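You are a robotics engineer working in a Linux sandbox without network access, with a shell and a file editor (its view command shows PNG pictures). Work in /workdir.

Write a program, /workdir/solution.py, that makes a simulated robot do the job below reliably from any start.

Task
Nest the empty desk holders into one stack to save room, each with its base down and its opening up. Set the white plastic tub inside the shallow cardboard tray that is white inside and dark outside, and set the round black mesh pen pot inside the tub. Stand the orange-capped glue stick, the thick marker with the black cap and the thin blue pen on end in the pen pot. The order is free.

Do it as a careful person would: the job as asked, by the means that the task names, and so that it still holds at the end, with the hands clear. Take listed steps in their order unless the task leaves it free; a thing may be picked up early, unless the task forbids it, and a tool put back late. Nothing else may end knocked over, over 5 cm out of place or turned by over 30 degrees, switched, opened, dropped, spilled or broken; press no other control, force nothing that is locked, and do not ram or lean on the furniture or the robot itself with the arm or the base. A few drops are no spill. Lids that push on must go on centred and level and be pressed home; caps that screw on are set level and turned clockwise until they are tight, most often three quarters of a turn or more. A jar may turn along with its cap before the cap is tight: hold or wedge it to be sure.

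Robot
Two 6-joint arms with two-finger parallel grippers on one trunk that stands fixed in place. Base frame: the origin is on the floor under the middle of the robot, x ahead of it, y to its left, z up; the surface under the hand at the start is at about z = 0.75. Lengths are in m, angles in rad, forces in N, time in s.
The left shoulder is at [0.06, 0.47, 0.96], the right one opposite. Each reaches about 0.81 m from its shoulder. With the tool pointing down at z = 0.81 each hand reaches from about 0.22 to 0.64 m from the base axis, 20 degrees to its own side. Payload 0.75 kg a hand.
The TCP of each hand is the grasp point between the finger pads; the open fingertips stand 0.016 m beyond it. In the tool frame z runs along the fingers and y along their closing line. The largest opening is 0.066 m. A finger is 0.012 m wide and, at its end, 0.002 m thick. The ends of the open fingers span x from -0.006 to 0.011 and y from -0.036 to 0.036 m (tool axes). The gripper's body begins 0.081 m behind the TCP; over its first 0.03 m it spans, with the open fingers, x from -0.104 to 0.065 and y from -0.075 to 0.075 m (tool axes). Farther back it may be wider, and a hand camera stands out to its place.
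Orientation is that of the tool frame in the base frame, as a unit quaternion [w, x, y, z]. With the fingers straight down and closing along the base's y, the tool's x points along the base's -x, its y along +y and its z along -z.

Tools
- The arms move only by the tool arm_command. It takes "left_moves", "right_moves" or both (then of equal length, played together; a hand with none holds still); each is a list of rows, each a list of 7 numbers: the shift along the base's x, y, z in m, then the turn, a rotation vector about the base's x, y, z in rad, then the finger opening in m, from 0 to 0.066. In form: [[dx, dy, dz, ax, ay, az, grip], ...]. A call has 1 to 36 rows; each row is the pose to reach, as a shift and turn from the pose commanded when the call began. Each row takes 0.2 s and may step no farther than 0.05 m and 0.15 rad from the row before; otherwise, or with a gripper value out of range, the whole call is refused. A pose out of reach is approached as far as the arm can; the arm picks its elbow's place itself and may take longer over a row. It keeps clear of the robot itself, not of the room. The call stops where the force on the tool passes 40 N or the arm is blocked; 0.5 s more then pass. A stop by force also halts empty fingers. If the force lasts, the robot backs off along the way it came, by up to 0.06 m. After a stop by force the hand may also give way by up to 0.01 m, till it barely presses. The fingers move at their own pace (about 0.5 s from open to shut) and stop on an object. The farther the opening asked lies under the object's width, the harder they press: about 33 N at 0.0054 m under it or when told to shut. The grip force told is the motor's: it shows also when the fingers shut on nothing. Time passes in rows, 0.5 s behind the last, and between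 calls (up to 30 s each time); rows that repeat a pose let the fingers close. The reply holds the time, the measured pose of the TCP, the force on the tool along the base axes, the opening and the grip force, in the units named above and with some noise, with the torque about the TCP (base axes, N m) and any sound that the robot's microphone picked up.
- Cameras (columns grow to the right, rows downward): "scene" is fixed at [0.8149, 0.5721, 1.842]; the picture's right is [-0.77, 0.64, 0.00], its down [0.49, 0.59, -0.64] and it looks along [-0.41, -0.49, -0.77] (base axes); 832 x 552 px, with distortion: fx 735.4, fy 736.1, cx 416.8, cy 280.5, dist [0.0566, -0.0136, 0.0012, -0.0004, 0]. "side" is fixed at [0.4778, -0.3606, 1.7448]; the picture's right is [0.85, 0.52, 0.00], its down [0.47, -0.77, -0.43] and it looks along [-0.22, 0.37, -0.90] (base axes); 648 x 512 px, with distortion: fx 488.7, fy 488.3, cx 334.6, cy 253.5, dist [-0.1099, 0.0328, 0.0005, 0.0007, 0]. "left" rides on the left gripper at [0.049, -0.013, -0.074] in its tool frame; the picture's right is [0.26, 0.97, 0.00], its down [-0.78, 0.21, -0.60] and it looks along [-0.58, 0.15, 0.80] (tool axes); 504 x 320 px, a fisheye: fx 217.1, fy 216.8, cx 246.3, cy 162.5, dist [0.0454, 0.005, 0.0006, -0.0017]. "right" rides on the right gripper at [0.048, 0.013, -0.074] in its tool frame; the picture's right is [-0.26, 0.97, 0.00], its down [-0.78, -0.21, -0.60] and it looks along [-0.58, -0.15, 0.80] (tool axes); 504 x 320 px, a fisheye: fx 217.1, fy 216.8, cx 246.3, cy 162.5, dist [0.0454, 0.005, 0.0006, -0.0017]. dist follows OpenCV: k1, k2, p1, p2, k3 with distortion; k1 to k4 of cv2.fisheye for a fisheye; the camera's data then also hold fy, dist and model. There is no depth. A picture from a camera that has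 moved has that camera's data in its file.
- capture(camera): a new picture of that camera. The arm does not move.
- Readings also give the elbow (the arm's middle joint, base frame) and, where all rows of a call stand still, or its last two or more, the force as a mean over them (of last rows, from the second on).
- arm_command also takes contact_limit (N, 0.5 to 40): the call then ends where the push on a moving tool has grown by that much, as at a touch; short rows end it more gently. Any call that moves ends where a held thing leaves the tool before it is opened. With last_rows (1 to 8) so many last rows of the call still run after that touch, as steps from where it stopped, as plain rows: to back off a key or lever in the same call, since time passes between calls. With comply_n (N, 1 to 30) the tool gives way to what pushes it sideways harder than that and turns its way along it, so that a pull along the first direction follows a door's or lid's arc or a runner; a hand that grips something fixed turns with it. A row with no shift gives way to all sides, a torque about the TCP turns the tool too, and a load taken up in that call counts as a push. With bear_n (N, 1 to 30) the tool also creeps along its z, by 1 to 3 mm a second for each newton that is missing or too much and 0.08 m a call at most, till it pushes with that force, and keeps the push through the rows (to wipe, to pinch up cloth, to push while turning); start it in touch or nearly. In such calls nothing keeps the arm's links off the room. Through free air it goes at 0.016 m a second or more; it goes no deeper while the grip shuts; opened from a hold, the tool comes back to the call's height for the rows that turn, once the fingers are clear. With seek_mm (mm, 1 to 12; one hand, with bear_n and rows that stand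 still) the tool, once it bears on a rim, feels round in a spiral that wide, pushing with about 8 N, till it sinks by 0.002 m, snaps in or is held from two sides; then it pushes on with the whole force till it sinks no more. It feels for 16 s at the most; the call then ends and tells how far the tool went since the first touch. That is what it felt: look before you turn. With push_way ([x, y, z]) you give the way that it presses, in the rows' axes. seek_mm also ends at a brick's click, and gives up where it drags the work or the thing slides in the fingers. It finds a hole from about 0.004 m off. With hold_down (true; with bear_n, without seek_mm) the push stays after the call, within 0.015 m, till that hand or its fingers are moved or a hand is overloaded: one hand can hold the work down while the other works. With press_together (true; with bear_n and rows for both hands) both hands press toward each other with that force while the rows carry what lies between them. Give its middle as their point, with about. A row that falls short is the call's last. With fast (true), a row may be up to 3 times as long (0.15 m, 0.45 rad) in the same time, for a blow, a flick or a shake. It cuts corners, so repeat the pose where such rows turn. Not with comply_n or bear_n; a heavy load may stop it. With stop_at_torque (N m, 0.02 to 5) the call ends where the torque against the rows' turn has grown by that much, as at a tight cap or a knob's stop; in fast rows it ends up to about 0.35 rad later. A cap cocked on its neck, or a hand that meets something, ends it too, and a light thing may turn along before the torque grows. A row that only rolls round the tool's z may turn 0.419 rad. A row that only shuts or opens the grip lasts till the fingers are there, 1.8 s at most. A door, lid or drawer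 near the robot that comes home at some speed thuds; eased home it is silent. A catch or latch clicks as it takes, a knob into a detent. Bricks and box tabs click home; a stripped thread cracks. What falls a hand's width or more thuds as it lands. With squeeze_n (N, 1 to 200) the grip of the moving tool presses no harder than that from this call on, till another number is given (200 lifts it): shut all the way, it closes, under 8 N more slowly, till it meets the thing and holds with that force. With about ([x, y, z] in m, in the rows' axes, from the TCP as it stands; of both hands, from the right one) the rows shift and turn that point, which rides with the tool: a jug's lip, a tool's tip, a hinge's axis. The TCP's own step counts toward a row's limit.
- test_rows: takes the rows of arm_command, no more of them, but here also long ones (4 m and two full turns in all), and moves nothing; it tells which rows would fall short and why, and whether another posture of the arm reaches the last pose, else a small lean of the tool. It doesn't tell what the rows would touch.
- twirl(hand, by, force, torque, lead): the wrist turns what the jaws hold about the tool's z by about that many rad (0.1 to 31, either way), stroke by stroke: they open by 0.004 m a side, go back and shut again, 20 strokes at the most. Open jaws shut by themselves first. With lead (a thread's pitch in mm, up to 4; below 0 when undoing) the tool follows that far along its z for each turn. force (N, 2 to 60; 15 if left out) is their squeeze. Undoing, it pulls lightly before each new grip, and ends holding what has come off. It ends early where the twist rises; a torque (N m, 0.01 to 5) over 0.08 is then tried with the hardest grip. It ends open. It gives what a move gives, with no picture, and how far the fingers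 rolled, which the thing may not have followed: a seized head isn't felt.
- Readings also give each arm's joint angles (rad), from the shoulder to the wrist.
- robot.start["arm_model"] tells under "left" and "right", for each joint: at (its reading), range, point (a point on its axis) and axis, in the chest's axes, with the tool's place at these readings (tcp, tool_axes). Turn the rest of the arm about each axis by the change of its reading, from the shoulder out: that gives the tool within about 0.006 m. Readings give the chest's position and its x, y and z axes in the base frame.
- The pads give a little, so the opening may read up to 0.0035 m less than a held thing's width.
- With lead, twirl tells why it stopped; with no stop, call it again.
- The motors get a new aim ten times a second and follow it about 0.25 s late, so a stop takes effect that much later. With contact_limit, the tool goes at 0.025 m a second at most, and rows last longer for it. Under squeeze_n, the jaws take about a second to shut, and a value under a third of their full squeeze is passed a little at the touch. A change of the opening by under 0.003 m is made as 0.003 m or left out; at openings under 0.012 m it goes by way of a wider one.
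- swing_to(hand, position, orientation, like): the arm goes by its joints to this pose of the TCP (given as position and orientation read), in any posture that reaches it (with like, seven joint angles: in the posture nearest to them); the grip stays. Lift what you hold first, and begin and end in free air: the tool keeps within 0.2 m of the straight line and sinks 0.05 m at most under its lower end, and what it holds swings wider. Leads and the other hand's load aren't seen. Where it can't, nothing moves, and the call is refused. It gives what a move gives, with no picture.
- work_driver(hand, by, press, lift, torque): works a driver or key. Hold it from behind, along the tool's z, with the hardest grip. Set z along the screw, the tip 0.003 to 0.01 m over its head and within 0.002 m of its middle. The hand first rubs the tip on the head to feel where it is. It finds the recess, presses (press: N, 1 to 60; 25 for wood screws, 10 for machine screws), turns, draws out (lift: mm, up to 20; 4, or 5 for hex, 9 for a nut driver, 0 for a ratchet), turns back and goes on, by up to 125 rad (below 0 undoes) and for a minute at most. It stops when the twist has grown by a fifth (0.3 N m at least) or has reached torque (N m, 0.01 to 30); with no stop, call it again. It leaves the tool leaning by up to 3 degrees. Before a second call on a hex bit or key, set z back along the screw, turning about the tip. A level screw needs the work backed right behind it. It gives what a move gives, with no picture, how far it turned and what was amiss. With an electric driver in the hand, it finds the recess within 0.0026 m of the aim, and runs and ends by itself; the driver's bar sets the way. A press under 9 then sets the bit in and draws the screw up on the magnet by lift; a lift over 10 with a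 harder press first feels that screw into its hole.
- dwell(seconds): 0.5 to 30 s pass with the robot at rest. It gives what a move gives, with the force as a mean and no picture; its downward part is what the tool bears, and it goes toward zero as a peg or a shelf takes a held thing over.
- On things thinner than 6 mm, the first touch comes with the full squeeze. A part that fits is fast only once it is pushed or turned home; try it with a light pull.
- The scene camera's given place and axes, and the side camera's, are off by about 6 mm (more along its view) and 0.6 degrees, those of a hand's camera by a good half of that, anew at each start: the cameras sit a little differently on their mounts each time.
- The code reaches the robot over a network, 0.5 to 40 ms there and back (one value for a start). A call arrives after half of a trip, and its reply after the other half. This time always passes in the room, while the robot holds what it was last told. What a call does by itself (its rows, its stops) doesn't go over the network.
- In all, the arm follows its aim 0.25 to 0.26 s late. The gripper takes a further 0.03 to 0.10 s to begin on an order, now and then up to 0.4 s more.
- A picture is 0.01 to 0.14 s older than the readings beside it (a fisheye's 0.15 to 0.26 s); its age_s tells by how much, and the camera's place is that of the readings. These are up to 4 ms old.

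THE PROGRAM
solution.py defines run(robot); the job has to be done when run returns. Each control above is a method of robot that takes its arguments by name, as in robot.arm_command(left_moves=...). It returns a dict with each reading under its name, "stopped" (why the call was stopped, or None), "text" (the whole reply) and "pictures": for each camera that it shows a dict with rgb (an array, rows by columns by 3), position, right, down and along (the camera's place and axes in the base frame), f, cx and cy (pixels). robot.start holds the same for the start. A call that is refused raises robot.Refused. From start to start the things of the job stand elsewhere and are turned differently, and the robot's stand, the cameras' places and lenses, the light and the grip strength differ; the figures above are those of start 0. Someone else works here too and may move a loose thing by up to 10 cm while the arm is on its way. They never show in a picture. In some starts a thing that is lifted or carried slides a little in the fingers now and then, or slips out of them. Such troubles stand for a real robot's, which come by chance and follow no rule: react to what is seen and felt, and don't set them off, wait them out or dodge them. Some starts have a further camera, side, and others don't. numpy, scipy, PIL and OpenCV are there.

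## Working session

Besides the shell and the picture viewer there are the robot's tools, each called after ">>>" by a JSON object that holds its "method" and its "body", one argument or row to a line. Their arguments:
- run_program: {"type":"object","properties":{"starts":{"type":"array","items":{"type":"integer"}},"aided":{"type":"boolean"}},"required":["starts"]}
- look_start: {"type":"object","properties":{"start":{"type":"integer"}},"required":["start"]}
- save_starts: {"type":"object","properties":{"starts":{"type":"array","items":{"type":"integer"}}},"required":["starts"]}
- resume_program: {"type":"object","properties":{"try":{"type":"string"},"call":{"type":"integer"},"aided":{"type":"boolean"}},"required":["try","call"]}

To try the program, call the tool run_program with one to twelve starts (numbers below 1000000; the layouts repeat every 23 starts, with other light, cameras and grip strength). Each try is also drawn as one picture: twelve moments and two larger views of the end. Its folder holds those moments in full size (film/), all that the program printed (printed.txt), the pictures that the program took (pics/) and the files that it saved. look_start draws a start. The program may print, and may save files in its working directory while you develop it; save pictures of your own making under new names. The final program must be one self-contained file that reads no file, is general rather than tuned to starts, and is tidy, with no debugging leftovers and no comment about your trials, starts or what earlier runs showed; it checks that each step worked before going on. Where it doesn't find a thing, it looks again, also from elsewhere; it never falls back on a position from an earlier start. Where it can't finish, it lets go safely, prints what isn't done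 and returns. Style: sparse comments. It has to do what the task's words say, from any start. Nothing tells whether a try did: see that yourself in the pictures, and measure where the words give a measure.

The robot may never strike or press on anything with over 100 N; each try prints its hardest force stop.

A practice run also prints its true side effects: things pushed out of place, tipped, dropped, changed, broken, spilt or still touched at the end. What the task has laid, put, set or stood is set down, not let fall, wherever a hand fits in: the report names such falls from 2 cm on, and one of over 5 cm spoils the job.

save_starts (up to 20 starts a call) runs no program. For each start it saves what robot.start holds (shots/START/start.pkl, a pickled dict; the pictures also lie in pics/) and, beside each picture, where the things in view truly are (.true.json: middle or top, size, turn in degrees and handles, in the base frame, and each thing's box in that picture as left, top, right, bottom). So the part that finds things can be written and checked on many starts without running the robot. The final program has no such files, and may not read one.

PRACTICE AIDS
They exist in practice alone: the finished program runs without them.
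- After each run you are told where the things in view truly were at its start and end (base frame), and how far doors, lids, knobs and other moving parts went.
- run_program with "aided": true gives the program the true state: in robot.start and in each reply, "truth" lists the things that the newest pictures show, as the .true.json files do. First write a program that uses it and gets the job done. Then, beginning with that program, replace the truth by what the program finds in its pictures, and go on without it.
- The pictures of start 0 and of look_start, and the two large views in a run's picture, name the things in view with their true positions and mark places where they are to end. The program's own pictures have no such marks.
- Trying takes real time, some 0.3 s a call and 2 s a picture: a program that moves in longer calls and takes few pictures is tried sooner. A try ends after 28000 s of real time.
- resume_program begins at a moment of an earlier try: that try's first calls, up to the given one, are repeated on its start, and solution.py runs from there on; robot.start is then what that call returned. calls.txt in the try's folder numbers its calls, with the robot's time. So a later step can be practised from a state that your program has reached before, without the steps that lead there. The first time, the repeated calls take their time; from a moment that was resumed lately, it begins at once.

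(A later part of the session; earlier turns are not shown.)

>>> {"method": "run_program", "body": {
  "starts": [75,80,81,82,83,84],
  "aided": true
}}

```text
start 75: the program ran to its end; ended at 535 s after 263 calls; force stops 0; side effects: none; picture: runs/014_start75/film.png
truly, at the start (base frame, m): white tub middle [0.462, -0.169, 0.8], turned -177.0 degrees; cardboard tray top [0.48, 0.033, 0.751], turned -87.0 degrees; pen pot middle [0.281, 0.237, 0.799], turned -124.0 degrees; white tub top [0.462, -0.169, 0.753], turned -177.0 degrees; glue stick middle [0.515, 0.273, 0.798], turned 84.0 degrees; pen pot top [0.281, 0.237, 0.754], turned -124.0 degrees; marker pen middle [0.53, 0.214, 0.759], turned 21.0 degrees; pen middle [0.392, 0.377, 0.755], turned -5.0 degrees; paper scrap middle [0.489, -0.46, 0.751], turned -127.0 degrees; paper scrap middle [0.469, -0.446, 0.752], turned 163.0 degrees; third printed page middle [0.367, -0.845, 0.75], its own corners [[0.466, -0.662, 0.75], [0.25, -0.673, 0.75], [0.268, -1.028, 0.754], [0.483, -1.018, 0.752]], 100% lying open; second printed page middle [0.369, -0.847, 0.751], its own corners [[0.47, -0.665, 0.75], [0.254, -0.673, 0.75], [0.268, -1.029, 0.754], [0.484, -1.021, 0.752]], 100% lying open; first printed page middle [0.368, -0.848, 0.751], its own corners [[0.468, -0.666, 0.751], [0.253, -0.675, 0.751], [0.268, -1.03, 0.755], [0.484, -1.021, 0.753]], 100% lying open; paper scrap middle [0.492, -0.437, 0.753], turned -168.0 degrees; loose job slip middle [0.304, 0.488, 0.751], its own corners [[0.266, 0.539, 0.75], [0.268, 0.434, 0.75], [0.342, 0.436, 0.75], [0.34, 0.541, 0.75]], 100% lying open; rubber stamp middle [0.493, 0.434, 0.789], turned -97.0 degrees
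truly, at the end (base frame, m): white tub middle [0.436, 0.01, 0.802], turned -179.0 degrees; cardboard tray top [0.48, 0.033, 0.751], turned -87.0 degrees; pen pot middle [0.4, 0.013, 0.804], turned -82.0 degrees; white tub top [0.436, 0.01, 0.754], turned -179.0 degrees; glue stick middle [0.406, 0.004, 0.807], turned 36.0 degrees; pen pot top [0.4, 0.013, 0.759], turned -82.0 degrees; marker pen middle [0.391, 0.028, 0.826], turned -52.0 degrees; pen middle [0.372, 0.008, 0.829], turned -18.0 degrees; loose job slip middle [0.304, 0.488, 0.751], its own corners [[0.266, 0.539, 0.75], [0.268, 0.434, 0.75], [0.342, 0.436, 0.75], [0.34, 0.541, 0.75]], 100% lying open; ink pad middle [0.456, 0.541, 0.757], turned -85.0 degrees; rubber stamp middle [0.493, 0.434, 0.789], turned -97.0 degrees; paper scrap middle [0.469, -0.446, 0.752], turned 163.0 degrees; paper scrap middle [0.489, -0.46, 0.751], turned -127.0 degrees; paper scrap middle [0.492, -0.437, 0.753], turned -168.0 degrees; paper scrap middle [0.486, -0.399, 0.752], turned -178.0 degrees; ink pad lid middle [0.53, 0.548, 0.755], turned to 178.0 degrees (shut 0.0, open 178.0)
truly, parts that move: stapler arm turns from 0 (shut) to 5 (open) degrees: -0 at the start, -0 to -0 on the way, -0 at the end; ink pad lid turns from 0 (shut) to 178 (open) degrees: 178 at the start, 178 to 178 on the way, 178 at the end; punch lever turns from 0 (shut) to 17 (open) degrees: -0 at the start, -0 to -0 on the way, -0 at the end; punch pins slides from 0 (shut) to 9 (open) mm: -0 at the start, -0 to -0 on the way, -0 at the end

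start 80: the program ran to its end; ended at 539 s after 267 calls; force stops 0; side effects: none; picture: runs/014_start80/film.png
truly, at the start (base frame, m): white tub middle [0.427, -0.348, 0.8], turned -178.0 degrees; cardboard tray top [0.423, -0.097, 0.751], turned -88.0 degrees; pen pot middle [0.214, 0.208, 0.799], turned -90.0 degrees; white tub top [0.427, -0.348, 0.753], turned -178.0 degrees; glue stick middle [0.311, 0.157, 0.798], turned -113.0 degrees; pen pot top [0.214, 0.208, 0.754], turned -90.0 degrees; marker pen middle [0.541, 0.104, 0.759], turned -6.0 degrees; pen middle [0.336, 0.279, 0.755], turned -142.0 degrees; loose job slip middle [0.257, 0.395, 0.751], its own corners [[0.22, 0.447, 0.75], [0.22, 0.342, 0.75], [0.294, 0.342, 0.75], [0.294, 0.447, 0.75]], 100% lying open; paper scrap middle [0.4, -0.542, 0.752], turned 162.0 degrees; ink pad middle [0.411, 0.412, 0.757], turned -86.0 degrees; paper scrap middle [0.418, -0.495, 0.752], turned -179.0 degrees; paper scrap middle [0.424, -0.534, 0.753], turned -169.0 degrees; paper scrap middle [0.42, -0.557, 0.751], turned -128.0 degrees; rubber stamp middle [0.445, 0.304, 0.789], turned -98.0 degrees; ink pad lid middle [0.485, 0.417, 0.755], turned to 178.0 degrees (shut 0.0, open 178.0)
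truly, at the end (base frame, m): white tub middle [0.375, -0.061, 0.802], turned -178.0 degrees; cardboard tray top [0.423, -0.097, 0.751], turned -88.0 degrees; pen pot middle [0.348, -0.079, 0.804], turned -124.0 degrees; white tub top [0.375, -0.061, 0.754], turned -178.0 degrees; glue stick middle [0.357, -0.075, 0.807], turned -150.0 degrees; pen pot top [0.348, -0.079, 0.759], turned -124.0 degrees; marker pen middle [0.341, -0.095, 0.826], turned -111.0 degrees; pen middle [0.331, -0.062, 0.826], turned 84.0 degrees; paper scrap middle [0.4, -0.542, 0.752], turned 162.0 degrees; paper scrap middle [0.418, -0.495, 0.752], turned -179.0 degrees; paper scrap middle [0.424, -0.534, 0.753], turned -169.0 degrees; paper scrap middle [0.42, -0.557, 0.751], turned -128.0 degrees; loose job slip middle [0.257, 0.395, 0.751], its own corners [[0.22, 0.447, 0.75], [0.22, 0.342, 0.75], [0.294, 0.342, 0.75], [0.294, 0.447, 0.75]], 100% lying open; ink pad middle [0.411, 0.412, 0.757], turned -86.0 degrees; ink pad lid middle [0.485, 0.417, 0.755], turned to 178.0 degrees (shut 0.0, open 178.0); rubber stamp middle [0.445, 0.304, 0.789], turned -98.0 degrees
truly, parts that move: ink pad lid turns from 0 (shut) to 178 (open) degrees: 178 at the start, 178 to 178 on the way, 178 at the end; stapler arm turns from 0 (shut) to 5 (open) degrees: -0 at the start, -0 to -0 on the way, -0 at the end; staple magazine slides from 0 (shut) to 60 (open) mm: 0 at the start, 0 to 0 on the way, 0 at the end; staple carrier turns from 0 (shut) to 10 (open) degrees: -0 at the start, -0 to -0 on the way, -0 at the end; punch lever turns from 0 (shut) to 17 (open) degrees: -0 at the start, -0 to -0 on the way, -0 at the end; punch pins slides from 0 (shut) to 9 (open) mm: -0 at the start, -0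 to -0 on the way, -0 at the end

start 81: the program ran to its end; ended at 397 s after 217 calls; force stops 0; side effects: none; picture: runs/014_start81/film.png
truly, at the start (base frame, m): white tub middle [0.397, -0.293, 0.8], turned 178.0 degrees; cardboard tray top [0.436, -0.094, 0.751], turned -92.0 degrees; pen pot middle [0.325, 0.151, 0.799], turned 59.0 degrees; white tub top [0.397, -0.293, 0.753], turned 178.0 degrees; glue stick middle [0.459, 0.078, 0.798], turned -10.0 degrees; pen pot top [0.325, 0.151, 0.754], turned 59.0 degrees; marker pen middle [0.565, 0.076, 0.759], turned -5.0 degrees; pen middle [0.354, 0.304, 0.755], turned -123.0 degrees; cardboard tray middle [0.428, -0.091, 0.773], turned -92.0 degrees; rubber stamp middle [0.488, 0.304, 0.789], turned -102.0 degrees; paper scrap middle [0.402, -0.456, 0.752], turned 176.0 degrees; slip pad middle [0.604, 0.199, 0.754], turned -87.0 degrees; paper scrap middle [0.404, -0.495, 0.753], turned -173.0 degrees; paper scrap middle [0.38, -0.501, 0.752], turned 157.0 degrees; paper scrap middle [0.398, -0.518, 0.751], turned -133.0 degrees; ink pad middle [0.463, 0.414, 0.757], turned -90.0 degrees
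truly, at the end (base frame, m): white tub middle [0.393, -0.055, 0.802], turned 177.0 degrees; cardboard tray top [0.436, -0.093, 0.751], turned -93.0 degrees; pen pot middle [0.354, -0.056, 0.804], turned 54.0 degrees; white tub top [0.393, -0.055, 0.754], turned 177.0 degrees; glue stick middle [0.368, -0.066, 0.807], turned -8.0 degrees; pen pot top [0.354, -0.056, 0.759], turned 54.0 degrees; marker pen middle [0.35, -0.077, 0.825], turned 107.0 degrees; pen middle [0.338, -0.061, 0.82], turned -94.0 degrees; paper scrap middle [0.38, -0.501, 0.752], turned 157.0 degrees; paper scrap middle [0.398, -0.518, 0.751], turned -133.0 degrees; paper scrap middle [0.404, -0.495, 0.753], turned -173.0 degrees; loose job slip middle [0.309, 0.444, 0.751], its own corners [[0.277, 0.499, 0.75], [0.268, 0.394, 0.75], [0.342, 0.388, 0.75], [0.35, 0.493, 0.75]], 100% lying open; paper scrap middle [0.402, -0.456, 0.752], turned 176.0 degrees; ink pad middle [0.463, 0.414, 0.757], turned -90.0 degrees; stapler arm middle [0.563, -0.601, 0.79], turned to -0.0 degrees (shut 0.0, open 5.0); staple carrier middle [0.563, -0.602, 0.778], turned to -0.0 degrees (shut 0.0, open 10.0)
truly, parts that move: ink pad lid turns from 0 (shut) to 178 (open) degrees: 178 at the start, 178 to 178 on the way, 178 at the end; stapler arm turns from 0 (shut) to 5 (open) degrees: -0 at the start, -0 to -0 on the way, -0 at the end; staple carrier turns from 0 (shut) to 10 (open) degrees: -0 at the start, -0 to -0 on the way, -0 at the end; staple magazine slides from 0 (shut) to 60 (open) mm: 0 at the start, 0 to 0 on the way, 0 at the end; punch lever turns from 0 (shut) to 17 (open) degrees: -0 at the start, -0 to -0 on the way, -0 at the end; punch pins slides from 0 (shut) to 9 (open) mm: -0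 at the start, -0 to -0 on the way, -0 at the end

start 82: the program ran to its end; ended at 501 s after 253 calls; force stops 0; side effects: none; picture: runs/014_start82/film.png
truly, at the start (base frame, m): white tub middle [0.472, -0.224, 0.8], turned -163.0 degrees; cardboard tray top [0.421, 0.043, 0.751], turned -83.0 degrees; pen pot middle [0.222, 0.354, 0.799], turned -135.0 degrees; white tub top [0.472, -0.224, 0.753], turned -163.0 degrees; glue stick middle [0.253, 0.188, 0.798], turned -126.0 degrees; pen pot top [0.222, 0.354, 0.754], turned -135.0 degrees; marker pen middle [0.453, 0.261, 0.759], turned 118.0 degrees; pen middle [0.401, 0.367, 0.755], turned -178.0 degrees; cardboard tray middle [0.412, 0.044, 0.773], turned -83.0 degrees; rubber stamp middle [0.407, 0.444, 0.789], turned -93.0 degrees; ink pad middle [0.364, 0.549, 0.757], turned -81.0 degrees; slip pad middle [0.539, 0.359, 0.754], turned -78.0 degrees; loose job slip middle [0.213, 0.504, 0.751], its own corners [[0.172, 0.553, 0.75], [0.181, 0.448, 0.75], [0.255, 0.455, 0.75], [0.246, 0.559, 0.75]], 100% lying open; ink pad lid middle [0.437, 0.56, 0.755], turned to 178.0 degrees (shut 0.0, open 178.0); loose order slip middle [0.523, 0.527, 0.75], its own corners [[0.479, 0.573, 0.75], [0.494, 0.47, 0.75], [0.567, 0.48, 0.75], [0.552, 0.584, 0.75]], 100% lying open; paper scrap middle [0.453, -0.369, 0.752], turned -174.0 degrees
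truly, at the end (base frame, m): white tub middle [0.374, 0.042, 0.802], turned -174.0 degrees; cardboard tray top [0.421, 0.043, 0.751], turned -83.0 degrees; pen pot middle [0.377, 0.043, 0.804], turned 97.0 degrees; white tub top [0.374, 0.042, 0.754], turned -174.0 degrees; glue stick middle [0.363, 0.05, 0.807], turned -178.0 degrees; pen pot top [0.377, 0.043, 0.759], turned 97.0 degrees; marker pen middle [0.395, 0.045, 0.826], turned -79.0 degrees; pen middle [0.38, 0.036, 0.818], turned -99.0 degrees; rubber stamp middle [0.407, 0.444, 0.789], turned -93.0 degrees; ink pad middle [0.364, 0.549, 0.757], turned -81.0 degrees; loose job slip middle [0.213, 0.504, 0.751], its own corners [[0.172, 0.553, 0.75], [0.181, 0.448, 0.75], [0.255, 0.455, 0.75], [0.246, 0.559, 0.75]], 100% lying open; ink pad lid middle [0.437, 0.56, 0.755], turned to 178.0 degrees (shut 0.0, open 178.0); paper scrap middle [0.438, -0.417, 0.752], turned 167.0 degrees; paper scrap middle [0.459, -0.43, 0.751], turned -123.0 degrees; paper scrap middle [0.461, -0.407, 0.753], turned -164.0 degrees; paper scrap middle [0.453, -0.369, 0.752], turned -174.0 degrees
truly, parts that move: ink pad lid turns from 0 (shut) to 178 (open) degrees: 178 at the start, 178 to 178 on the way, 178 at the end; punch lever turns from 0 (shut) to 17 (open) degrees: -0 at the start, -0 to -0 on the way, -0 at the end; stapler arm turns from 0 (shut) to 5 (open) degrees: -0 at the start, -0 to -0 on the way, -0 at the end; staple magazine slides from 0 (shut) to 60 (open) mm: 0 at the start, 0 to 0 on the way, 0 at the end; staple carrier turns from 0 (shut) to 10 (open) degrees: -0 at the start, -0 to -0 on the way, -0 at the end; punch pins slides from 0 (shut) to 9 (open) mm: -0 at the start, -0 to -0 on the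 way, -0 at the end
solution.py:489: RuntimeWarning: invalid value encountered in scalar subtract
  cost += extra_cost(*option, (best[0] if best else np.inf) - cost)

start 83: the program ran to its end; ended at 454 s after 233 calls; force stops 0; side effects: none; picture: runs/014_start83/film.png
truly, at the start (base frame, m): white tub middle [0.425, -0.259, 0.8], turned -180.0 degrees; cardboard tray top [0.454, -0.059, 0.751], turned -90.0 degrees; pen pot middle [0.239, 0.192, 0.799], turned -114.0 degrees; white tub top [0.425, -0.259, 0.753], turned -180.0 degrees; glue stick middle [0.409, 0.143, 0.798], turned -137.0 degrees; pen pot top [0.239, 0.192, 0.754], turned -114.0 degrees; marker pen middle [0.547, 0.144, 0.759], turned 7.0 degrees; pen middle [0.435, 0.229, 0.755], turned -141.0 degrees; cardboard tray middle [0.445, -0.056, 0.773], turned -90.0 degrees; rubber stamp middle [0.487, 0.341, 0.789], turned -100.0 degrees; loose job slip middle [0.301, 0.428, 0.751], its own corners [[0.266, 0.481, 0.75], [0.263, 0.376, 0.75], [0.337, 0.374, 0.75], [0.34, 0.479, 0.75]], 100% lying open; ink pad middle [0.456, 0.45, 0.757], turned -88.0 degrees; slip pad middle [0.608, 0.242, 0.754], turned -85.0 degrees; ink pad lid middle [0.531, 0.453, 0.755], turned to 178.0 degrees (shut 0.0, open 178.0); loose order slip middle [0.612, 0.414, 0.75], its own corners [[0.573, 0.466, 0.75], [0.576, 0.361, 0.75], [0.65, 0.362, 0.75], [0.647, 0.467, 0.75]], 100% lying open; paper scrap middle [0.437, -0.467, 0.752], turned 179.0 degrees
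truly, at the end (base frame, m): white tub middle [0.407, -0.023, 0.802], turned 179.0 degrees; cardboard tray top [0.454, -0.057, 0.751], turned -90.0 degrees; pen pot middle [0.366, -0.022, 0.804], turned -90.0 degrees; white tub top [0.407, -0.023, 0.754], turned 179.0 degrees; glue stick middle [0.378, -0.026, 0.807], turned -144.0 degrees; pen pot top [0.366, -0.022, 0.759], turned -90.0 degrees; marker pen middle [0.355, -0.009, 0.826], turned -130.0 degrees; pen middle [0.342, -0.038, 0.829], turned -167.0 degrees; loose job slip middle [0.301, 0.428, 0.751], its own corners [[0.266, 0.481, 0.75], [0.263, 0.376, 0.75], [0.337, 0.374, 0.75], [0.34, 0.479, 0.75]], 100% lying open; paper scrap middle [0.417, -0.513, 0.752], turned 160.0 degrees; paper scrap middle [0.437, -0.528, 0.751], turned -130.0 degrees; paper scrap middle [0.441, -0.506, 0.753], turned -171.0 degrees; paper scrap middle [0.437, -0.467, 0.752], turned 179.0 degrees; ink pad middle [0.456, 0.45, 0.757], turned -88.0 degrees; rubber stamp middle [0.487, 0.341, 0.789], turned -100.0 degrees; ink pad lid middle [0.531, 0.453, 0.755], turned to 178.0 degrees (shut 0.0, open 178.0)
truly, parts that move: ink pad lid turns from 0 (shut) to 178 (open) degrees: 178 at the start, 178 to 178 on the way, 178 at the end; stapler arm turns from 0 (shut) to 5 (open) degrees: -0 at the start, -0 to -0 on the way, -0 at the end; punch lever turns from 0 (shut) to 17 (open) degrees: -0 at the start, -0 to -0 on the way, -0 at the end; punch pins slides from 0 (shut) to 9 (open) mm: -0 at the start, -0 to -0 on the way, -0 at the end

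start 84: the program ran to its end; ended at 447 s after 232 calls; force stops 0; side effects: none; picture: runs/014_start84/film.png
truly, at the start (base frame, m): white tub middle [0.489, -0.259, 0.8], turned -12.0 degrees; cardboard tray top [0.504, -0.007, 0.751], turned -92.0 degrees; pen pot middle [0.255, 0.238, 0.799], turned -158.0 degrees; white tub top [0.489, -0.259, 0.753], turned -12.0 degrees; glue stick middle [0.427, 0.307, 0.798], turned 91.0 degrees; pen pot top [0.255, 0.238, 0.754], turned -158.0 degrees; marker pen middle [0.633, 0.164, 0.759], turned 174.0 degrees; pen middle [0.518, 0.252, 0.755], turned 140.0 degrees; cardboard tray middle [0.496, -0.004, 0.773], turned -92.0 degrees; rubber stamp middle [0.552, 0.392, 0.789], turned -102.0 degrees; loose job slip middle [0.369, 0.472, 0.751], its own corners [[0.336, 0.527, 0.75], [0.329, 0.422, 0.75], [0.403, 0.417, 0.75], [0.41, 0.522, 0.75]], 100% lying open; slip pad middle [0.669, 0.288, 0.754], turned -87.0 degrees; ink pad middle [0.525, 0.501, 0.757], turned -90.0 degrees; paper scrap middle [0.473, -0.427, 0.752], turned 177.0 degrees
truly, at the end (base frame, m): white tub middle [0.456, -0.004, 0.802], turned -2.0 degrees; cardboard tray top [0.504, -0.007, 0.751], turned -92.0 degrees; pen pot middle [0.418, -0.007, 0.804], turned -130.0 degrees; white tub top [0.456, -0.004, 0.754], turned -2.0 degrees; glue stick middle [0.428, -0.014, 0.807], turned 52.0 degrees; pen pot top [0.418, -0.007, 0.759], turned -130.0 degrees; marker pen middle [0.401, 0.004, 0.826], turned -95.0 degrees; pen middle [0.41, -0.009, 0.818], turned -122.0 degrees; loose job slip middle [0.369, 0.472, 0.751], its own corners [[0.336, 0.527, 0.75], [0.329, 0.422, 0.75], [0.403, 0.417, 0.75],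 [0.41, 0.522, 0.75]], 100% lying open; paper scrap middle [0.451, -0.472, 0.752], turned 158.0 degrees; paper scrap middle [0.47, -0.488, 0.751], turned -132.0 degrees; paper scrap middle [0.476, -0.466, 0.753], turned -173.0 degrees; paper scrap middle [0.473, -0.427, 0.752], turned 177.0 degrees; ink pad middle [0.525, 0.501, 0.757], turned -90.0 degrees; rubber stamp middle [0.552, 0.392, 0.789], turned -102.0 degrees; stapler arm middle [0.635, -0.569, 0.79], turned to -0.0 degrees (shut 0.0, open 5.0)
truly, parts that move: ink pad lid turns from 0 (shut) to 178 (open) degrees: 178 at the start, 178 to 178 on the way, 178 at the end; staple magazine slides from 0 (shut) to 60 (open) mm: 0 at the start, 0 to 0 on the way, 0 at the end; stapler arm turns from 0 (shut) to 5 (open) degrees: -0 at the start, -0 to -0 on the way, -0 at the end; staple carrier turns from 0 (shut) to 10 (open) degrees: -0 at the start, -0 to -0 on the way, -0 at the end; punch lever turns from 0 (shut) to 17 (open) degrees: -0 at the start, -0 to -0 on the way, -0 at the end; punch pins slides from 0 (shut) to 9 (open) mm: -0 at the start, -0 to -0 on the way, -0 at the end
```

```bash
cd /workdir; ls; ls dev dev/src; wc -l dev/src/*.py; cat dev/build.sh
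```

```text
__pycache__
dev
pics
runs
shots
solution.py
start0
view
dev:
avg.py
build.sh
caldata.pkl
common.py
dbg.txt
ed.py
ev.py
events.py
exp
lab.py
lagf.py
mask_left.npy
mask_right.npy
mont.py
p1.py
p2.py
p3.py
p4.py
plan_test.py
pm.py
q1.py
q2.py
q3.py
q4.py
q5.py
q6.py
q7.py
r1.py
r2.py
r3.py
r4.py
replay.py
show.sh
slips.py
src
src_v0
src_v1
src_v2
src_v3
sum.py
sv.py
t1.py
t2.py
t3.py
t4.py
t5.py
t6.py
t7.py
t8.py
z.py

dev/src:
a_geom.py
b_arm.py
c_things.py
d_plan.py
e_view.py
f_sight.py
g_job.py
   97 dev/src/a_geom.py
  177 dev/src/b_arm.py
  186 dev/src/c_things.py
  256 dev/src/d_plan.py
  149 dev/src/e_view.py
  271 dev/src/f_sight.py
  355 dev/src/g_job.py
 1491 total
#!/bin/bash
# build.sh [final]
cd /workdir/dev
if [ "$1" = final ]; then cat src/*.py > ../solution.py; else cat src/*.py exp/dbg_tail.py > ../solution.py; fi
python3 -m py_compile ../solution.py && wc -l ../solution.py
```

```bash
cd /workdir/dev; cat src/a_geom.py src/b_arm.py src/c_things.py
```

```text
"""Nests the tub in the tray and the pen pot in the tub, then stands three sticks in the pot."""
import functools
import itertools

import cv2
import numpy as np
from scipy.spatial.transform import Rotation

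TABLE = 0.75
UP = np.array([0.0, 0.0, 1.0])
rad = np.radians
norm = np.linalg.norm
inv = np.linalg.inv


class Trouble(Exception):
    pass


def rot_y(a):
    c, s = np.cos(a), np.sin(a)
    return np.array([[c, 0, s], [0, 1, 0], [-s, 0, c]])


def rot_z(a):
    c, s = np.cos(a), np.sin(a)
    return np.array([[c, -s, 0], [s, c, 0], [0, 0, 1]])


def rot_vec(v):
    return cv2.Rodrigues(np.asarray(v, float))[0]


def turn_between(A, B):
    return Rotation.from_matrix(B[:3, :3] @ A[:3, :3].T).as_rotvec()


def frame(R=np.eye(3), p=(0, 0, 0)):
    T = np.eye(4)
    T[:3, :3], T[:3, 3] = R, p
    return T


def shifted(T, d):
    return frame(T[:3, :3], T[:3, 3] + d)


def blend(A, B, share):
    return frame(rot_vec(share * turn_between(A, B)) @ A[:3, :3], (A + share * (B - A))[:3, 3])


def distance(A, B):
    """Shift and turn between two poses as one length."""
    return norm((B - A)[:3, 3]) + 0.08 * norm(turn_between(A, B))


def apply(T, points):
    return points @ T[:3, :3].T + T[:3, 3]


def unit(v):
    return v / (norm(v, axis=-1, keepdims=True) + 1e-12)


def flat(angle):
    return np.array([np.cos(angle), np.sin(angle), 0.0])


def bearing(v):
    return np.arctan2(v[1], v[0])


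def tool(heading, tilt=0.0, roll=0.0):
    """Fingers down, then tipped toward the heading about their closing line."""
    return rot_z(heading) @ rot_y(np.pi - tilt) @ rot_z(roll)


def lattice(*axes):
    return np.stack(np.meshgrid(*axes, indexing="ij"), -1).reshape(-1, len(axes))


def box_skin(low, high, step):
    points = lattice(*[np.linspace(a, b, int((b - a) / step) + 2) for a, b in zip(low, high)])
    return points[(np.isclose(points, low) | np.isclose(points, high)).any(1)]


def rounded_loop(a, b, r, z, step):
    """Points and tangents, anticlockwise round a rounded rectangle."""
    angles = (np.arange(4)[:, None] + np.linspace(0, 1, 12)).ravel() * np.pi / 2
    centres = np.repeat([(1, 1), (-1, 1), (-1, -1), (1, -1)], 12, 0) * (a - r, b - r)
    corners = centres + r * np.c_[np.cos(angles), np.sin(angles)]
    corners = np.c_[np.vstack([corners, corners[:1]]), np.full(49, z)]
    run = np.r_[0, np.cumsum(norm(np.diff(corners, axis=0), axis=1) + 1e-9)]
    count = max(int(run[-1] / step), 8)
    at = (np.arange(count) + 0.5) * run[-1] / count
    points = np.stack([np.interp(at, run, c) for c in corners.T], 1)
    return points, unit(np.roll(points, -1, 0) - np.roll(points, 1, 0))


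UPPER, FORE, HAND, CRANK = np.hypot(0.3, 0.06), 0.3, 0.1997, np.arctan2(0.06, 0.3)
LOW = np.array([-2.9, -1.7, 0.6, -2.9, 0.2, -2.9])
HIGH = np.array([2.9, 1.15, 2.85, 2.9, 2.1, 2.9])
LEEWAY = np.array([0.1, 0.04, 0.15, 0.1, 0.06, 0.1])
PLAY = rad([0.12, 0, 0.31, 0.17, 0.21, 0.19])
GIVE = rad(0.378)  # of the shoulder, per N m
OPEN = 0.066


@functools.lru_cache
def hand_skin(opening):
    """Points on the gripper in the tool frame; the fingers come first."""
    parts = []
    for depth in np.arange(0, 0.09, 0.007):
        half, thick = min(0.008 + 0.27 * depth, 0.03), min(0.002 + 0.3 * depth, 0.024)
        across = 0.002 + np.linspace(-half, half, int(half / 0.004) + 1)
        faces = opening / 2 + np.array([0, thick])
        parts.append(lattice(across, np.r_[faces, -faces], [0.016 - depth]))
    return np.vstack(parts), BODY


BODY = np.vstack([
    box_skin((-0.032, -0.075, -0.12), (0.032, 0.075, -0.078), 0.016),
    box_skin((0.035, -0.03, -0.1), (0.066, 0.03, -0.066), 0.016),
    box_skin((-0.104, -0.025, -0.14), (-0.05, 0.025, -0.085), 0.016),
    *[rounded_loop(r, r, r, z, 0.016)[0] for r in (0.05, 0.085) for z in (-0.145, -0.19)]])
HAND_BALLS = np.array([(0, 0, -0.005, 0.018), (0, 0, -0.04, 0.04), (0, 0, -0.1, 0.08), (-0.075, 0, -0.11, 0.045),
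                       (0, 0, -0.17, 0.08)])


class Arm:
    """Joint angles here are the true ones: the readings plus the estimated offsets.

    Slack is how far each joint's command is ahead of the joint, which friction holds back.
    """

    def __init__(self, robot, name):
        self.robot, self.name = robot, name
        self.side = 1 if name == "left" else -1
        self.shoulder = np.array([0.06, 0.47 * self.side, 0.96])
        self.offset = np.zeros(6)
        self.mount = np.eye(4)
        self.slack = np.zeros(6)
        self.opening = OPEN
        self.other = self.load = self.hold = self.aimed = None
        self.note(robot.start)

    def note(self, reply):
        j, s = reply[self.name + "_joint angles"], -self.side
        self.read = np.array([s * j[0], j[1], j[3], s * j[4], j[5], s * j[6]])
        self.width, self.force = reply[self.name + "_grip_width"], reply[self.name + "_ft_force"]
        torque = np.cross(self.wrist(self.read) - self.shoulder, self.force)
        self.slack[1] = -GIVE * rot_z(self.read[0])[:, 1] @ torque
        if self.load:
            self.load.pose = self.pose @ self.hold

    @property
    def q(self):
        return self.read + self.offset

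    @property
    def pose(self):
        return self.fk(self.q)

    def elbow(self, q):
        return self.shoulder + UPPER * (rot_z(q[0]) @ rot_y(q[1] + CRANK))[:, 2]

    def wrist(self, q):
        return self.elbow(q) + FORE * (rot_z(q[0]) @ rot_y(q[1] + q[2]))[:, 2]

    def fk(self, q):
        R = rot_z(q[0]) @ rot_y(q[1] + q[2]) @ rot_z(q[3]) @ rot_y(q[4]) @ rot_z(q[5])
        return frame(R, self.wrist(q) + HAND * R[:, 2])

    def hinges(self, q):
        """The twist of each joint about the base's origin, one to a column."""
        waist = rot_z(q[0])
        fore = waist @ rot_y(q[1] + q[2])
        axes = np.array([UP, waist[:, 1], waist[:, 1], fore[:, 2], (fore @ rot_z(q[3]))[:, 1], self.fk(q)[:3, 2]])
        points = [self.shoulder] * 2 + [self.elbow(q)] * 2 + [self.wrist(q)] * 2
        return np.c_[axes, np.cross(points, axes)].T

    def balls(self, q):
        """Rows of x, y, z, radius that cover the hand and the forearm."""
        hand, fore = apply(self.fk(q), HAND_BALLS[:, :3]), np.linspace(self.elbow(q), self.wrist(q), 6)
        return np.vstack([np.c_[hand, HAND_BALLS[:, 3]], np.c_[fore, [0.05] * 6]])

    def eye_on(self, target, heading, slant, away, spin=0.0):
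        """The TCP pose that shows the target in the part of the picture that the fingers leave free."""
        R = tool(heading, slant, spin)
        eye, R = target - away * R[:, 2], R @ rot_y(rad(10))
        return frame(R, eye - R @ (0.049, -0.013 * self.side, -0.074))

    def ik(self, T, leeway=0.0):
        w = T[:3, 3] - HAND * T[:3, 2] - self.shoulder
        cosine = (w @ w - UPPER ** 2 - FORE ** 2) / (2 * UPPER * FORE)
        if abs(cosine) >= 1:
            return None
        bend = np.arccos(cosine)
        pitch = np.arctan2(norm(w[:2]), w[2]) - np.arctan2(FORE * np.sin(bend), UPPER + FORE * cosine)
        M = (rot_z(bearing(w)) @ rot_y(pitch + bend)).T @ T[:3, :3]
        q = np.array([bearing(w), pitch - CRANK, bend + CRANK, np.arctan2(M[1, 2], M[0, 2]),
                      np.arccos(np.clip(M[2, 2], -1, 1)), np.arctan2(M[2, 1], -M[2, 0])])
        return q if (q > LOW - leeway * LEEWAY).all() and (q < HIGH + leeway * LEEWAY).all() else None

    @staticmethod
    def strain(q):
        """Cost of a posture that is near a limit, stretched out or straight in the wrist."""
        low = np.maximum(LOW + [0.3, 0.3, 0.6, 0.3, 0.35, 0.35] - q, 0)
        high = np.maximum(q - HIGH + [0.3, 0.2, 0.35, 0.3, 0.2, 0.35], 0)
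        return 8 * (low @ low + high @ high) + 0.05 * abs(q[3]) + 20 * max(0.85 - q[2], 0)

    def line(self, A, B):
        count, path = int(distance(A, B) / 0.012) + 1, []
        for share in np.arange(1, count + 1) / count:
            q = self.ik(blend(A, B, share), leeway=1)
            if q is None or path and abs(q - path[-1]).max() > 0.4:
                return None
            path.append(q)
        return path

    @staticmethod
    def sweep(q0, q1):
        count = int((abs(q1 - q0) * [2, 2, 2, 1, 1, 1]).max() / 0.08) + 1
        return list(np.linspace(q0, q1, count + 1)[1:])

    def aim(self, q, slack):
        """The joint angles to command so that the soft joints come to rest at q."""
        return q - self.offset + slack - [0, 0.047 * norm((self.wrist(q) - self.shoulder)[:2]), 0, 0, 0, 0]

    def play(self, q):
        """The slack of joints that turn backward and forward."""
        reach, low, high = norm((self.wrist(q) - self.shoulder)[:2]), -PLAY, PLAY.copy()
        low[1], high[1] = -GIVE * (2 + 4.4 * reach), GIVE * (1.15 + 2.15 * reach)
        return low, high

    def pace(self, aims, step):
        poses = [self.fk(q) for q in aims]
        spans = [max(norm((B - A)[:3, 3]), norm(turn_between(A, B)) / 3.6, abs(dq).max() / 5)
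                 for A, B, dq in zip(poses, poses[1:], np.diff(aims, axis=0))]
        run = np.r_[0, np.cumsum(spans)]
        at = np.linspace(0, run[-1], int(run[-1] / step) + 2)
        return [self.fk(q) for q in np.stack([np.interp(at, run, joint) for joint in np.transpose(aims)], 1)]

    def send(self, poses):
        """Leads the command from the first pose through the rest; tells what stopped the arm."""
        poses = poses + poses[-1:]
        for k in range(0, len(poses) - 1, 36):
            rows = [[*(T - poses[k])[:3, 3], *turn_between(poses[k], T), self.opening] for T in poses[k + 1:k + 37]]
            reply = self.robot.arm_command(**{self.name + "_moves": np.array(rows).tolist()})
            for arm in (self, self.other):
                arm.slack = arm.slack * (not reply["stopped"])
                arm.note(reply)
            if reply["stopped"]:
                return reply["stopped"]
        return None

    def follow(self, path, step):
        last = self.q
        aims = [self.aim(last, self.slack)]
        for goal in path:
            self.slack = np.clip(self.slack + 10 * (goal - last), *self.play(goal))
            aims += [self.aim(last, self.slack), self.aim(goal, self.slack)]
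            last = goal
        self.aimed = aims[-1]
        return self.send(self.pace(aims, step))

    def relax(self):
        """Takes back the push of a move that fell short."""
        self.slack = np.zeros(6)
        self.send(self.pace([self.aimed, self.aim(self.q, self.slack)], 0.02))

    def grip(self, opening):
        self.opening = opening
        self.send([self.pose] * 4)


CELL = 0.004
BRIGHT, BLUE, ORANGE = np.array([1, 1, 1]) / 3, np.array([-1, 0, 1]), np.array([2, -1.4, -0.6])
EDGE = np.dtype([("point", "f4", 3), ("axis", "f4", 3), ("tint", "f4", 3), ("radius", "f4"), ("bulge", "f4"),
                 ("loose", "f4"), ("weight", "f4")])


def edges(points, axes, tint, radius=0.0, bulge=0.0, loose=0.0, weight=1.0):
    """Short pieces of outline and the colour change expected across them.

    With a radius a piece is a strip with two borders, without one it is a step. With a bulge it is a
    colour border round a stick. Loose is the gain for a strip's contrast of any other colour.
    """
    out = np.zeros(len(points), EDGE)
    for name, value in zip(EDGE.names, (points, axes, tint, radius, bulge, loose, weight)):
        out[name] = value
    return out


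class Thing:
    pose = holder = home = None
    sure = fell = False
    returns = 0  # how often it was put back on the desk

    @property
    def standing(self):
        return abs(self.pose[2, 2]) > 0.7

    @property
    def placed(self):
        known = self.holder and self.pose is not None and self.holder.pose is not None
        return bool(known and not self.fell and self.sits(inv(self.holder.pose) @ self.pose))

    @property
    def potted(self):
        return isinstance(self, Rod) and self.placed

    @property
    def foot(self):
        return apply(self.pose, self.skin)[:, 2].min()

    @property
    def top(self):
        return apply(self.pose, self.skin)[:, 2].max()


class Bin(Thing):
    """An open holder; its frame lies in the middle of its base."""

    def __init__(self, name, half, corner, height, floor, lip=0.001, taper=0.0, bank=0.0):
        self.name, self.half, self.corner = name, np.array(half), corner
        self.height, self.floor, self.lip, self.taper = height, floor, lip, taper
        self.bank = bank  # lean of fingers that touch both the lip and the wall under it
        self.round, self.radius = half[0] == corner, half[1]
        self.thinnest = 0.0008
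        self.skin = np.vstack([self.loop(z, (height - z) * taper + lip * (z < height), 0.012)[0]
                               for z in np.linspace(0, height, 6)])

    def loop(self, z, inset, step):
        return rounded_loop(*(self.half - inset), max(self.corner - inset, 0), z, step)

    def beyond(self, local):
        """How far points in this frame lie outside the rim, seen from above."""
        d = abs(local[..., :2]) - self.half + self.corner
        return norm(np.maximum(d, 0), axis=-1) + np.minimum(d.max(-1), 0) - self.corner

    def gap(self, points):
        local = apply(inv(self.pose), points)
        out, above = self.beyond(local), local[..., 2] - self.height
        wall = abs(out + self.lip + self.taper * np.maximum(-above, 0))
        rim = np.maximum(abs(out + self.lip / 2) - self.lip / 2, 0)
        return np.minimum(np.hypot(wall, np.maximum(above, 0)), np.hypot(rim, above))

    def hides(self, points, eye):
        start, end = apply(inv(self.pose), points), apply(inv(self.pose), eye)
        levels = np.linspace(0, self.height, 5)[:, None]
        share = np.clip((levels - start[:, 2]) / np.maximum(end[2] - start[:, 2], 1e-6), 0, 1)
        crossings = start + share[..., None] * (end - start)
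        inside = self.beyond(crossings) + (self.height - crossings[..., 2]) * self.taper < 0.002
        within = (self.beyond(start) < 0) & (start[:, 2] > 0)
        return np.where(within, ~inside[-1], inside.any(0)) & (start[:, 2] < self.height)

    def centred(self, hold):
        """Its pose in the tool frame once the fingers have brought it into their middle."""
        rim = apply(hold, self.loop(self.height - 0.01, self.lip / 2, 0.004)[0])
        return shifted(hold, -rim[norm(rim, axis=1).argmin()] * (0, 1, 0))

    def sits(self, T):
        base = apply(T, self.loop(0, self.lip + self.taper * self.height, 0.02)[0])
        return T[2, 2] > np.cos(rad(8)) and self.holder.beyond(base).max() < 0 and base[:, 2].mean() < 0.015


class Rod(Thing):
    """A stick along its own z; its frame lies in its middle."""

    def __init__(self, name, length, radius, stub, hue, parts, borders):
        self.name, self.length, self.radius, self.hue = name, length, radius, hue
        self.stub = stub  # length left behind the grasp
        self.round, self.thinnest = True, 2 * radius - 0.006
        self.skin = np.vstack([rounded_loop(radius, radius, radius, z, 0.008)[0]
                               for z in np.linspace(-length / 2, length / 2, 15)])
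        pieces = [edges(np.linspace(low, high, count)[:, None] * UP, UP, tint, radius, loose=loose, weight=weight)
                  for low, high, count, tint, loose, weight in parts]
        pieces += [edges([z * UP], UP, tint, bulge=radius, weight=weight) for z, tint, weight in borders]
        self.edges = np.concatenate(pieces)

    def gap(self, points):
        local = apply(inv(self.pose), points)
        out, past = norm(local[..., :2], axis=-1) - self.radius, abs(local[..., 2]) - self.length / 2
        return np.hypot(np.maximum(out, 0), np.maximum(past, 0)) + np.minimum(np.maximum(out, past), 0)

    @staticmethod
    def centred(hold):
        axis = hold[:3, 2]
        return frame(rot_vec(np.cross(axis, unit(axis * (1, 0, 1)))) @ hold[:3, :3], hold[:3, 3] * (1, 0, 1))

    def sits(self, T):
        ends = apply(T, np.outer([-0.5, 0.5], UP) * self.length)
        low = ends[ends[:, 2].argmin()]
        return self.standing and self.holder.beyond(low) < 0 and abs(low[2]) < 0.025


class Desk:
    def __init__(self):
        tray = self.tray = Bin("cardboard tray", (0.2035, 0.1255), 0.002, 0.046, 0.002)
        tub = self.tub = Bin("white tub", (0.135, 0.085), 0.036, 0.1, 0.003, lip=0.008, taper=0.13, bank=rad(19))
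        pot = self.pot = Bin("pen pot", (0.04, 0.04), 0.04, 0.098, 0.004, lip=0.002)
        points, axes = tray.loop(0.046, 0, 0.016)
        straight = (tray.half - abs(points[:, :2])).max(1) > 0.025
        tray.edges = edges(points[straight], axes[straight], 2.5 * BRIGHT)
        tub.edges = np.concatenate([edges(*tub.loop(0.1, 0, 0.014), 6 * BRIGHT),
                                    edges(*tub.loop(0.1, 0.0085, 0.028), -12 * BRIGHT, weight=0.5)])
        pot.edges = np.concatenate([edges(*pot.loop(0.096, 0.002, 0.007), -3 * BRIGHT, 0.002, loose=4),
                                    edges(*pot.loop(0.004, 0.003, 0.014), -3 * BRIGHT, 0.001, weight=0.5)])
        self.glue = Rod("glue stick", 0.097, 0.0123, 0.008, ORANGE,
                        [(0.016, 0.044, 6, 2.5 * ORANGE, 0, 1.5), (-0.04, 0.004, 6, 3 * BRIGHT, 1, 1)],
                        [(0.011, 2.5 * ORANGE, 3)])
        self.marker = Rod("marker", 0.135, 0.0088, 0.015, np.zeros(3),
                          [(-0.055, 0.016, 9, 2.5 * BRIGHT, 1, 1), (0.027, 0.062, 5, -4 * BRIGHT, 4, 0.6)],
                          [(0.021, -1.5 * BRIGHT, 3), (-0.06, 1.5 * BRIGHT, 2)])
        self.pen = Rod("blue pen", 0.142, 0.005, 0.023, BLUE,
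                       [(-0.058, 0.015, 10, 1.8 * BLUE, 0, 1), (0.025, 0.049, 4, -3 * BRIGHT, 2, 0.6)],
                       [(0.02, -2.5 * BLUE, 2), (-0.063, 2.5 * BLUE, 1.5)])
        self.rods = [self.glue, self.marker, self.pen]
        self.things = [tray, tub, pot, *self.rods]
        for thing, holder in zip(self.things[1:], (tray, tub, pot, pot, pot)):
            thing.holder = holder
        self.clutter = np.zeros((0, 3))

    def bins(self):
        return [thing for thing in self.things if isinstance(thing, Bin) and thing.pose is not None]

    def contents(self, holder):
        inside = [thing for thing in self.things if thing.holder is holder and thing.placed]
        return inside + [deeper for thing in inside for deeper in self.contents(thing)]

    def settled(self, thing, T):
        """The pose made level and brought to rest on the desk or in the holders under it."""
        axis = T[:3, 2]
        R = rot_vec(np.cross(axis, unit(axis * ((0, 0, 1) if abs(axis[2]) > 0.7 else (1, 1, 0))))) @ T[:3, :3]
        larger = [other for other in self.things[:min(self.things.index(thing), 3)] if other.pose is not None]
        level = TABLE + sum(other.floor for other in larger if other.beyond(apply(inv(other.pose), T[:3, 3])) < 0)
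        return frame(R, (*T[:2, 3], level - (thing.skin @ R[2]).min()))

    def propped(self, thing):
        return distance(thing.pose, self.settled(thing, thing.pose)) > 0.012

    def relief(self, skip):
        """Heights of the holders' walls on a grid of cells, with the base's origin in the middle."""
        heights = np.full((800, 800), TABLE, np.float32)
        for thing in set(self.bins()) - {skip}:
            points = apply(thing.pose, thing.skin)
            np.maximum.at(heights, tuple(np.int32(points[:, :2] / CELL + 400).T), points[:, 2])
        return cv2.dilate(heights, np.ones((3, 3)))

    def gap(self, points, skip=()):
        """Distance of each point from the robot's deck and the things on the desk."""
        gaps = np.hypot(np.maximum(points[..., 0] - 0.178, 0), np.maximum(points[..., 2] - 0.836, 0))
        for thing in self.things:
            if thing.pose is not None and thing not in skip:
                gaps = np.minimum(gaps, thing.gap(points))
        for x, y, top in self.clutter:
            out = np.hypot(points[..., 0] - x, points[..., 1] - y) - 0.022
            gaps = np.minimum(gaps, np.hypot(np.maximum(out, 0), np.maximum(points[..., 2] - top, 0)))
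        return gaps
```

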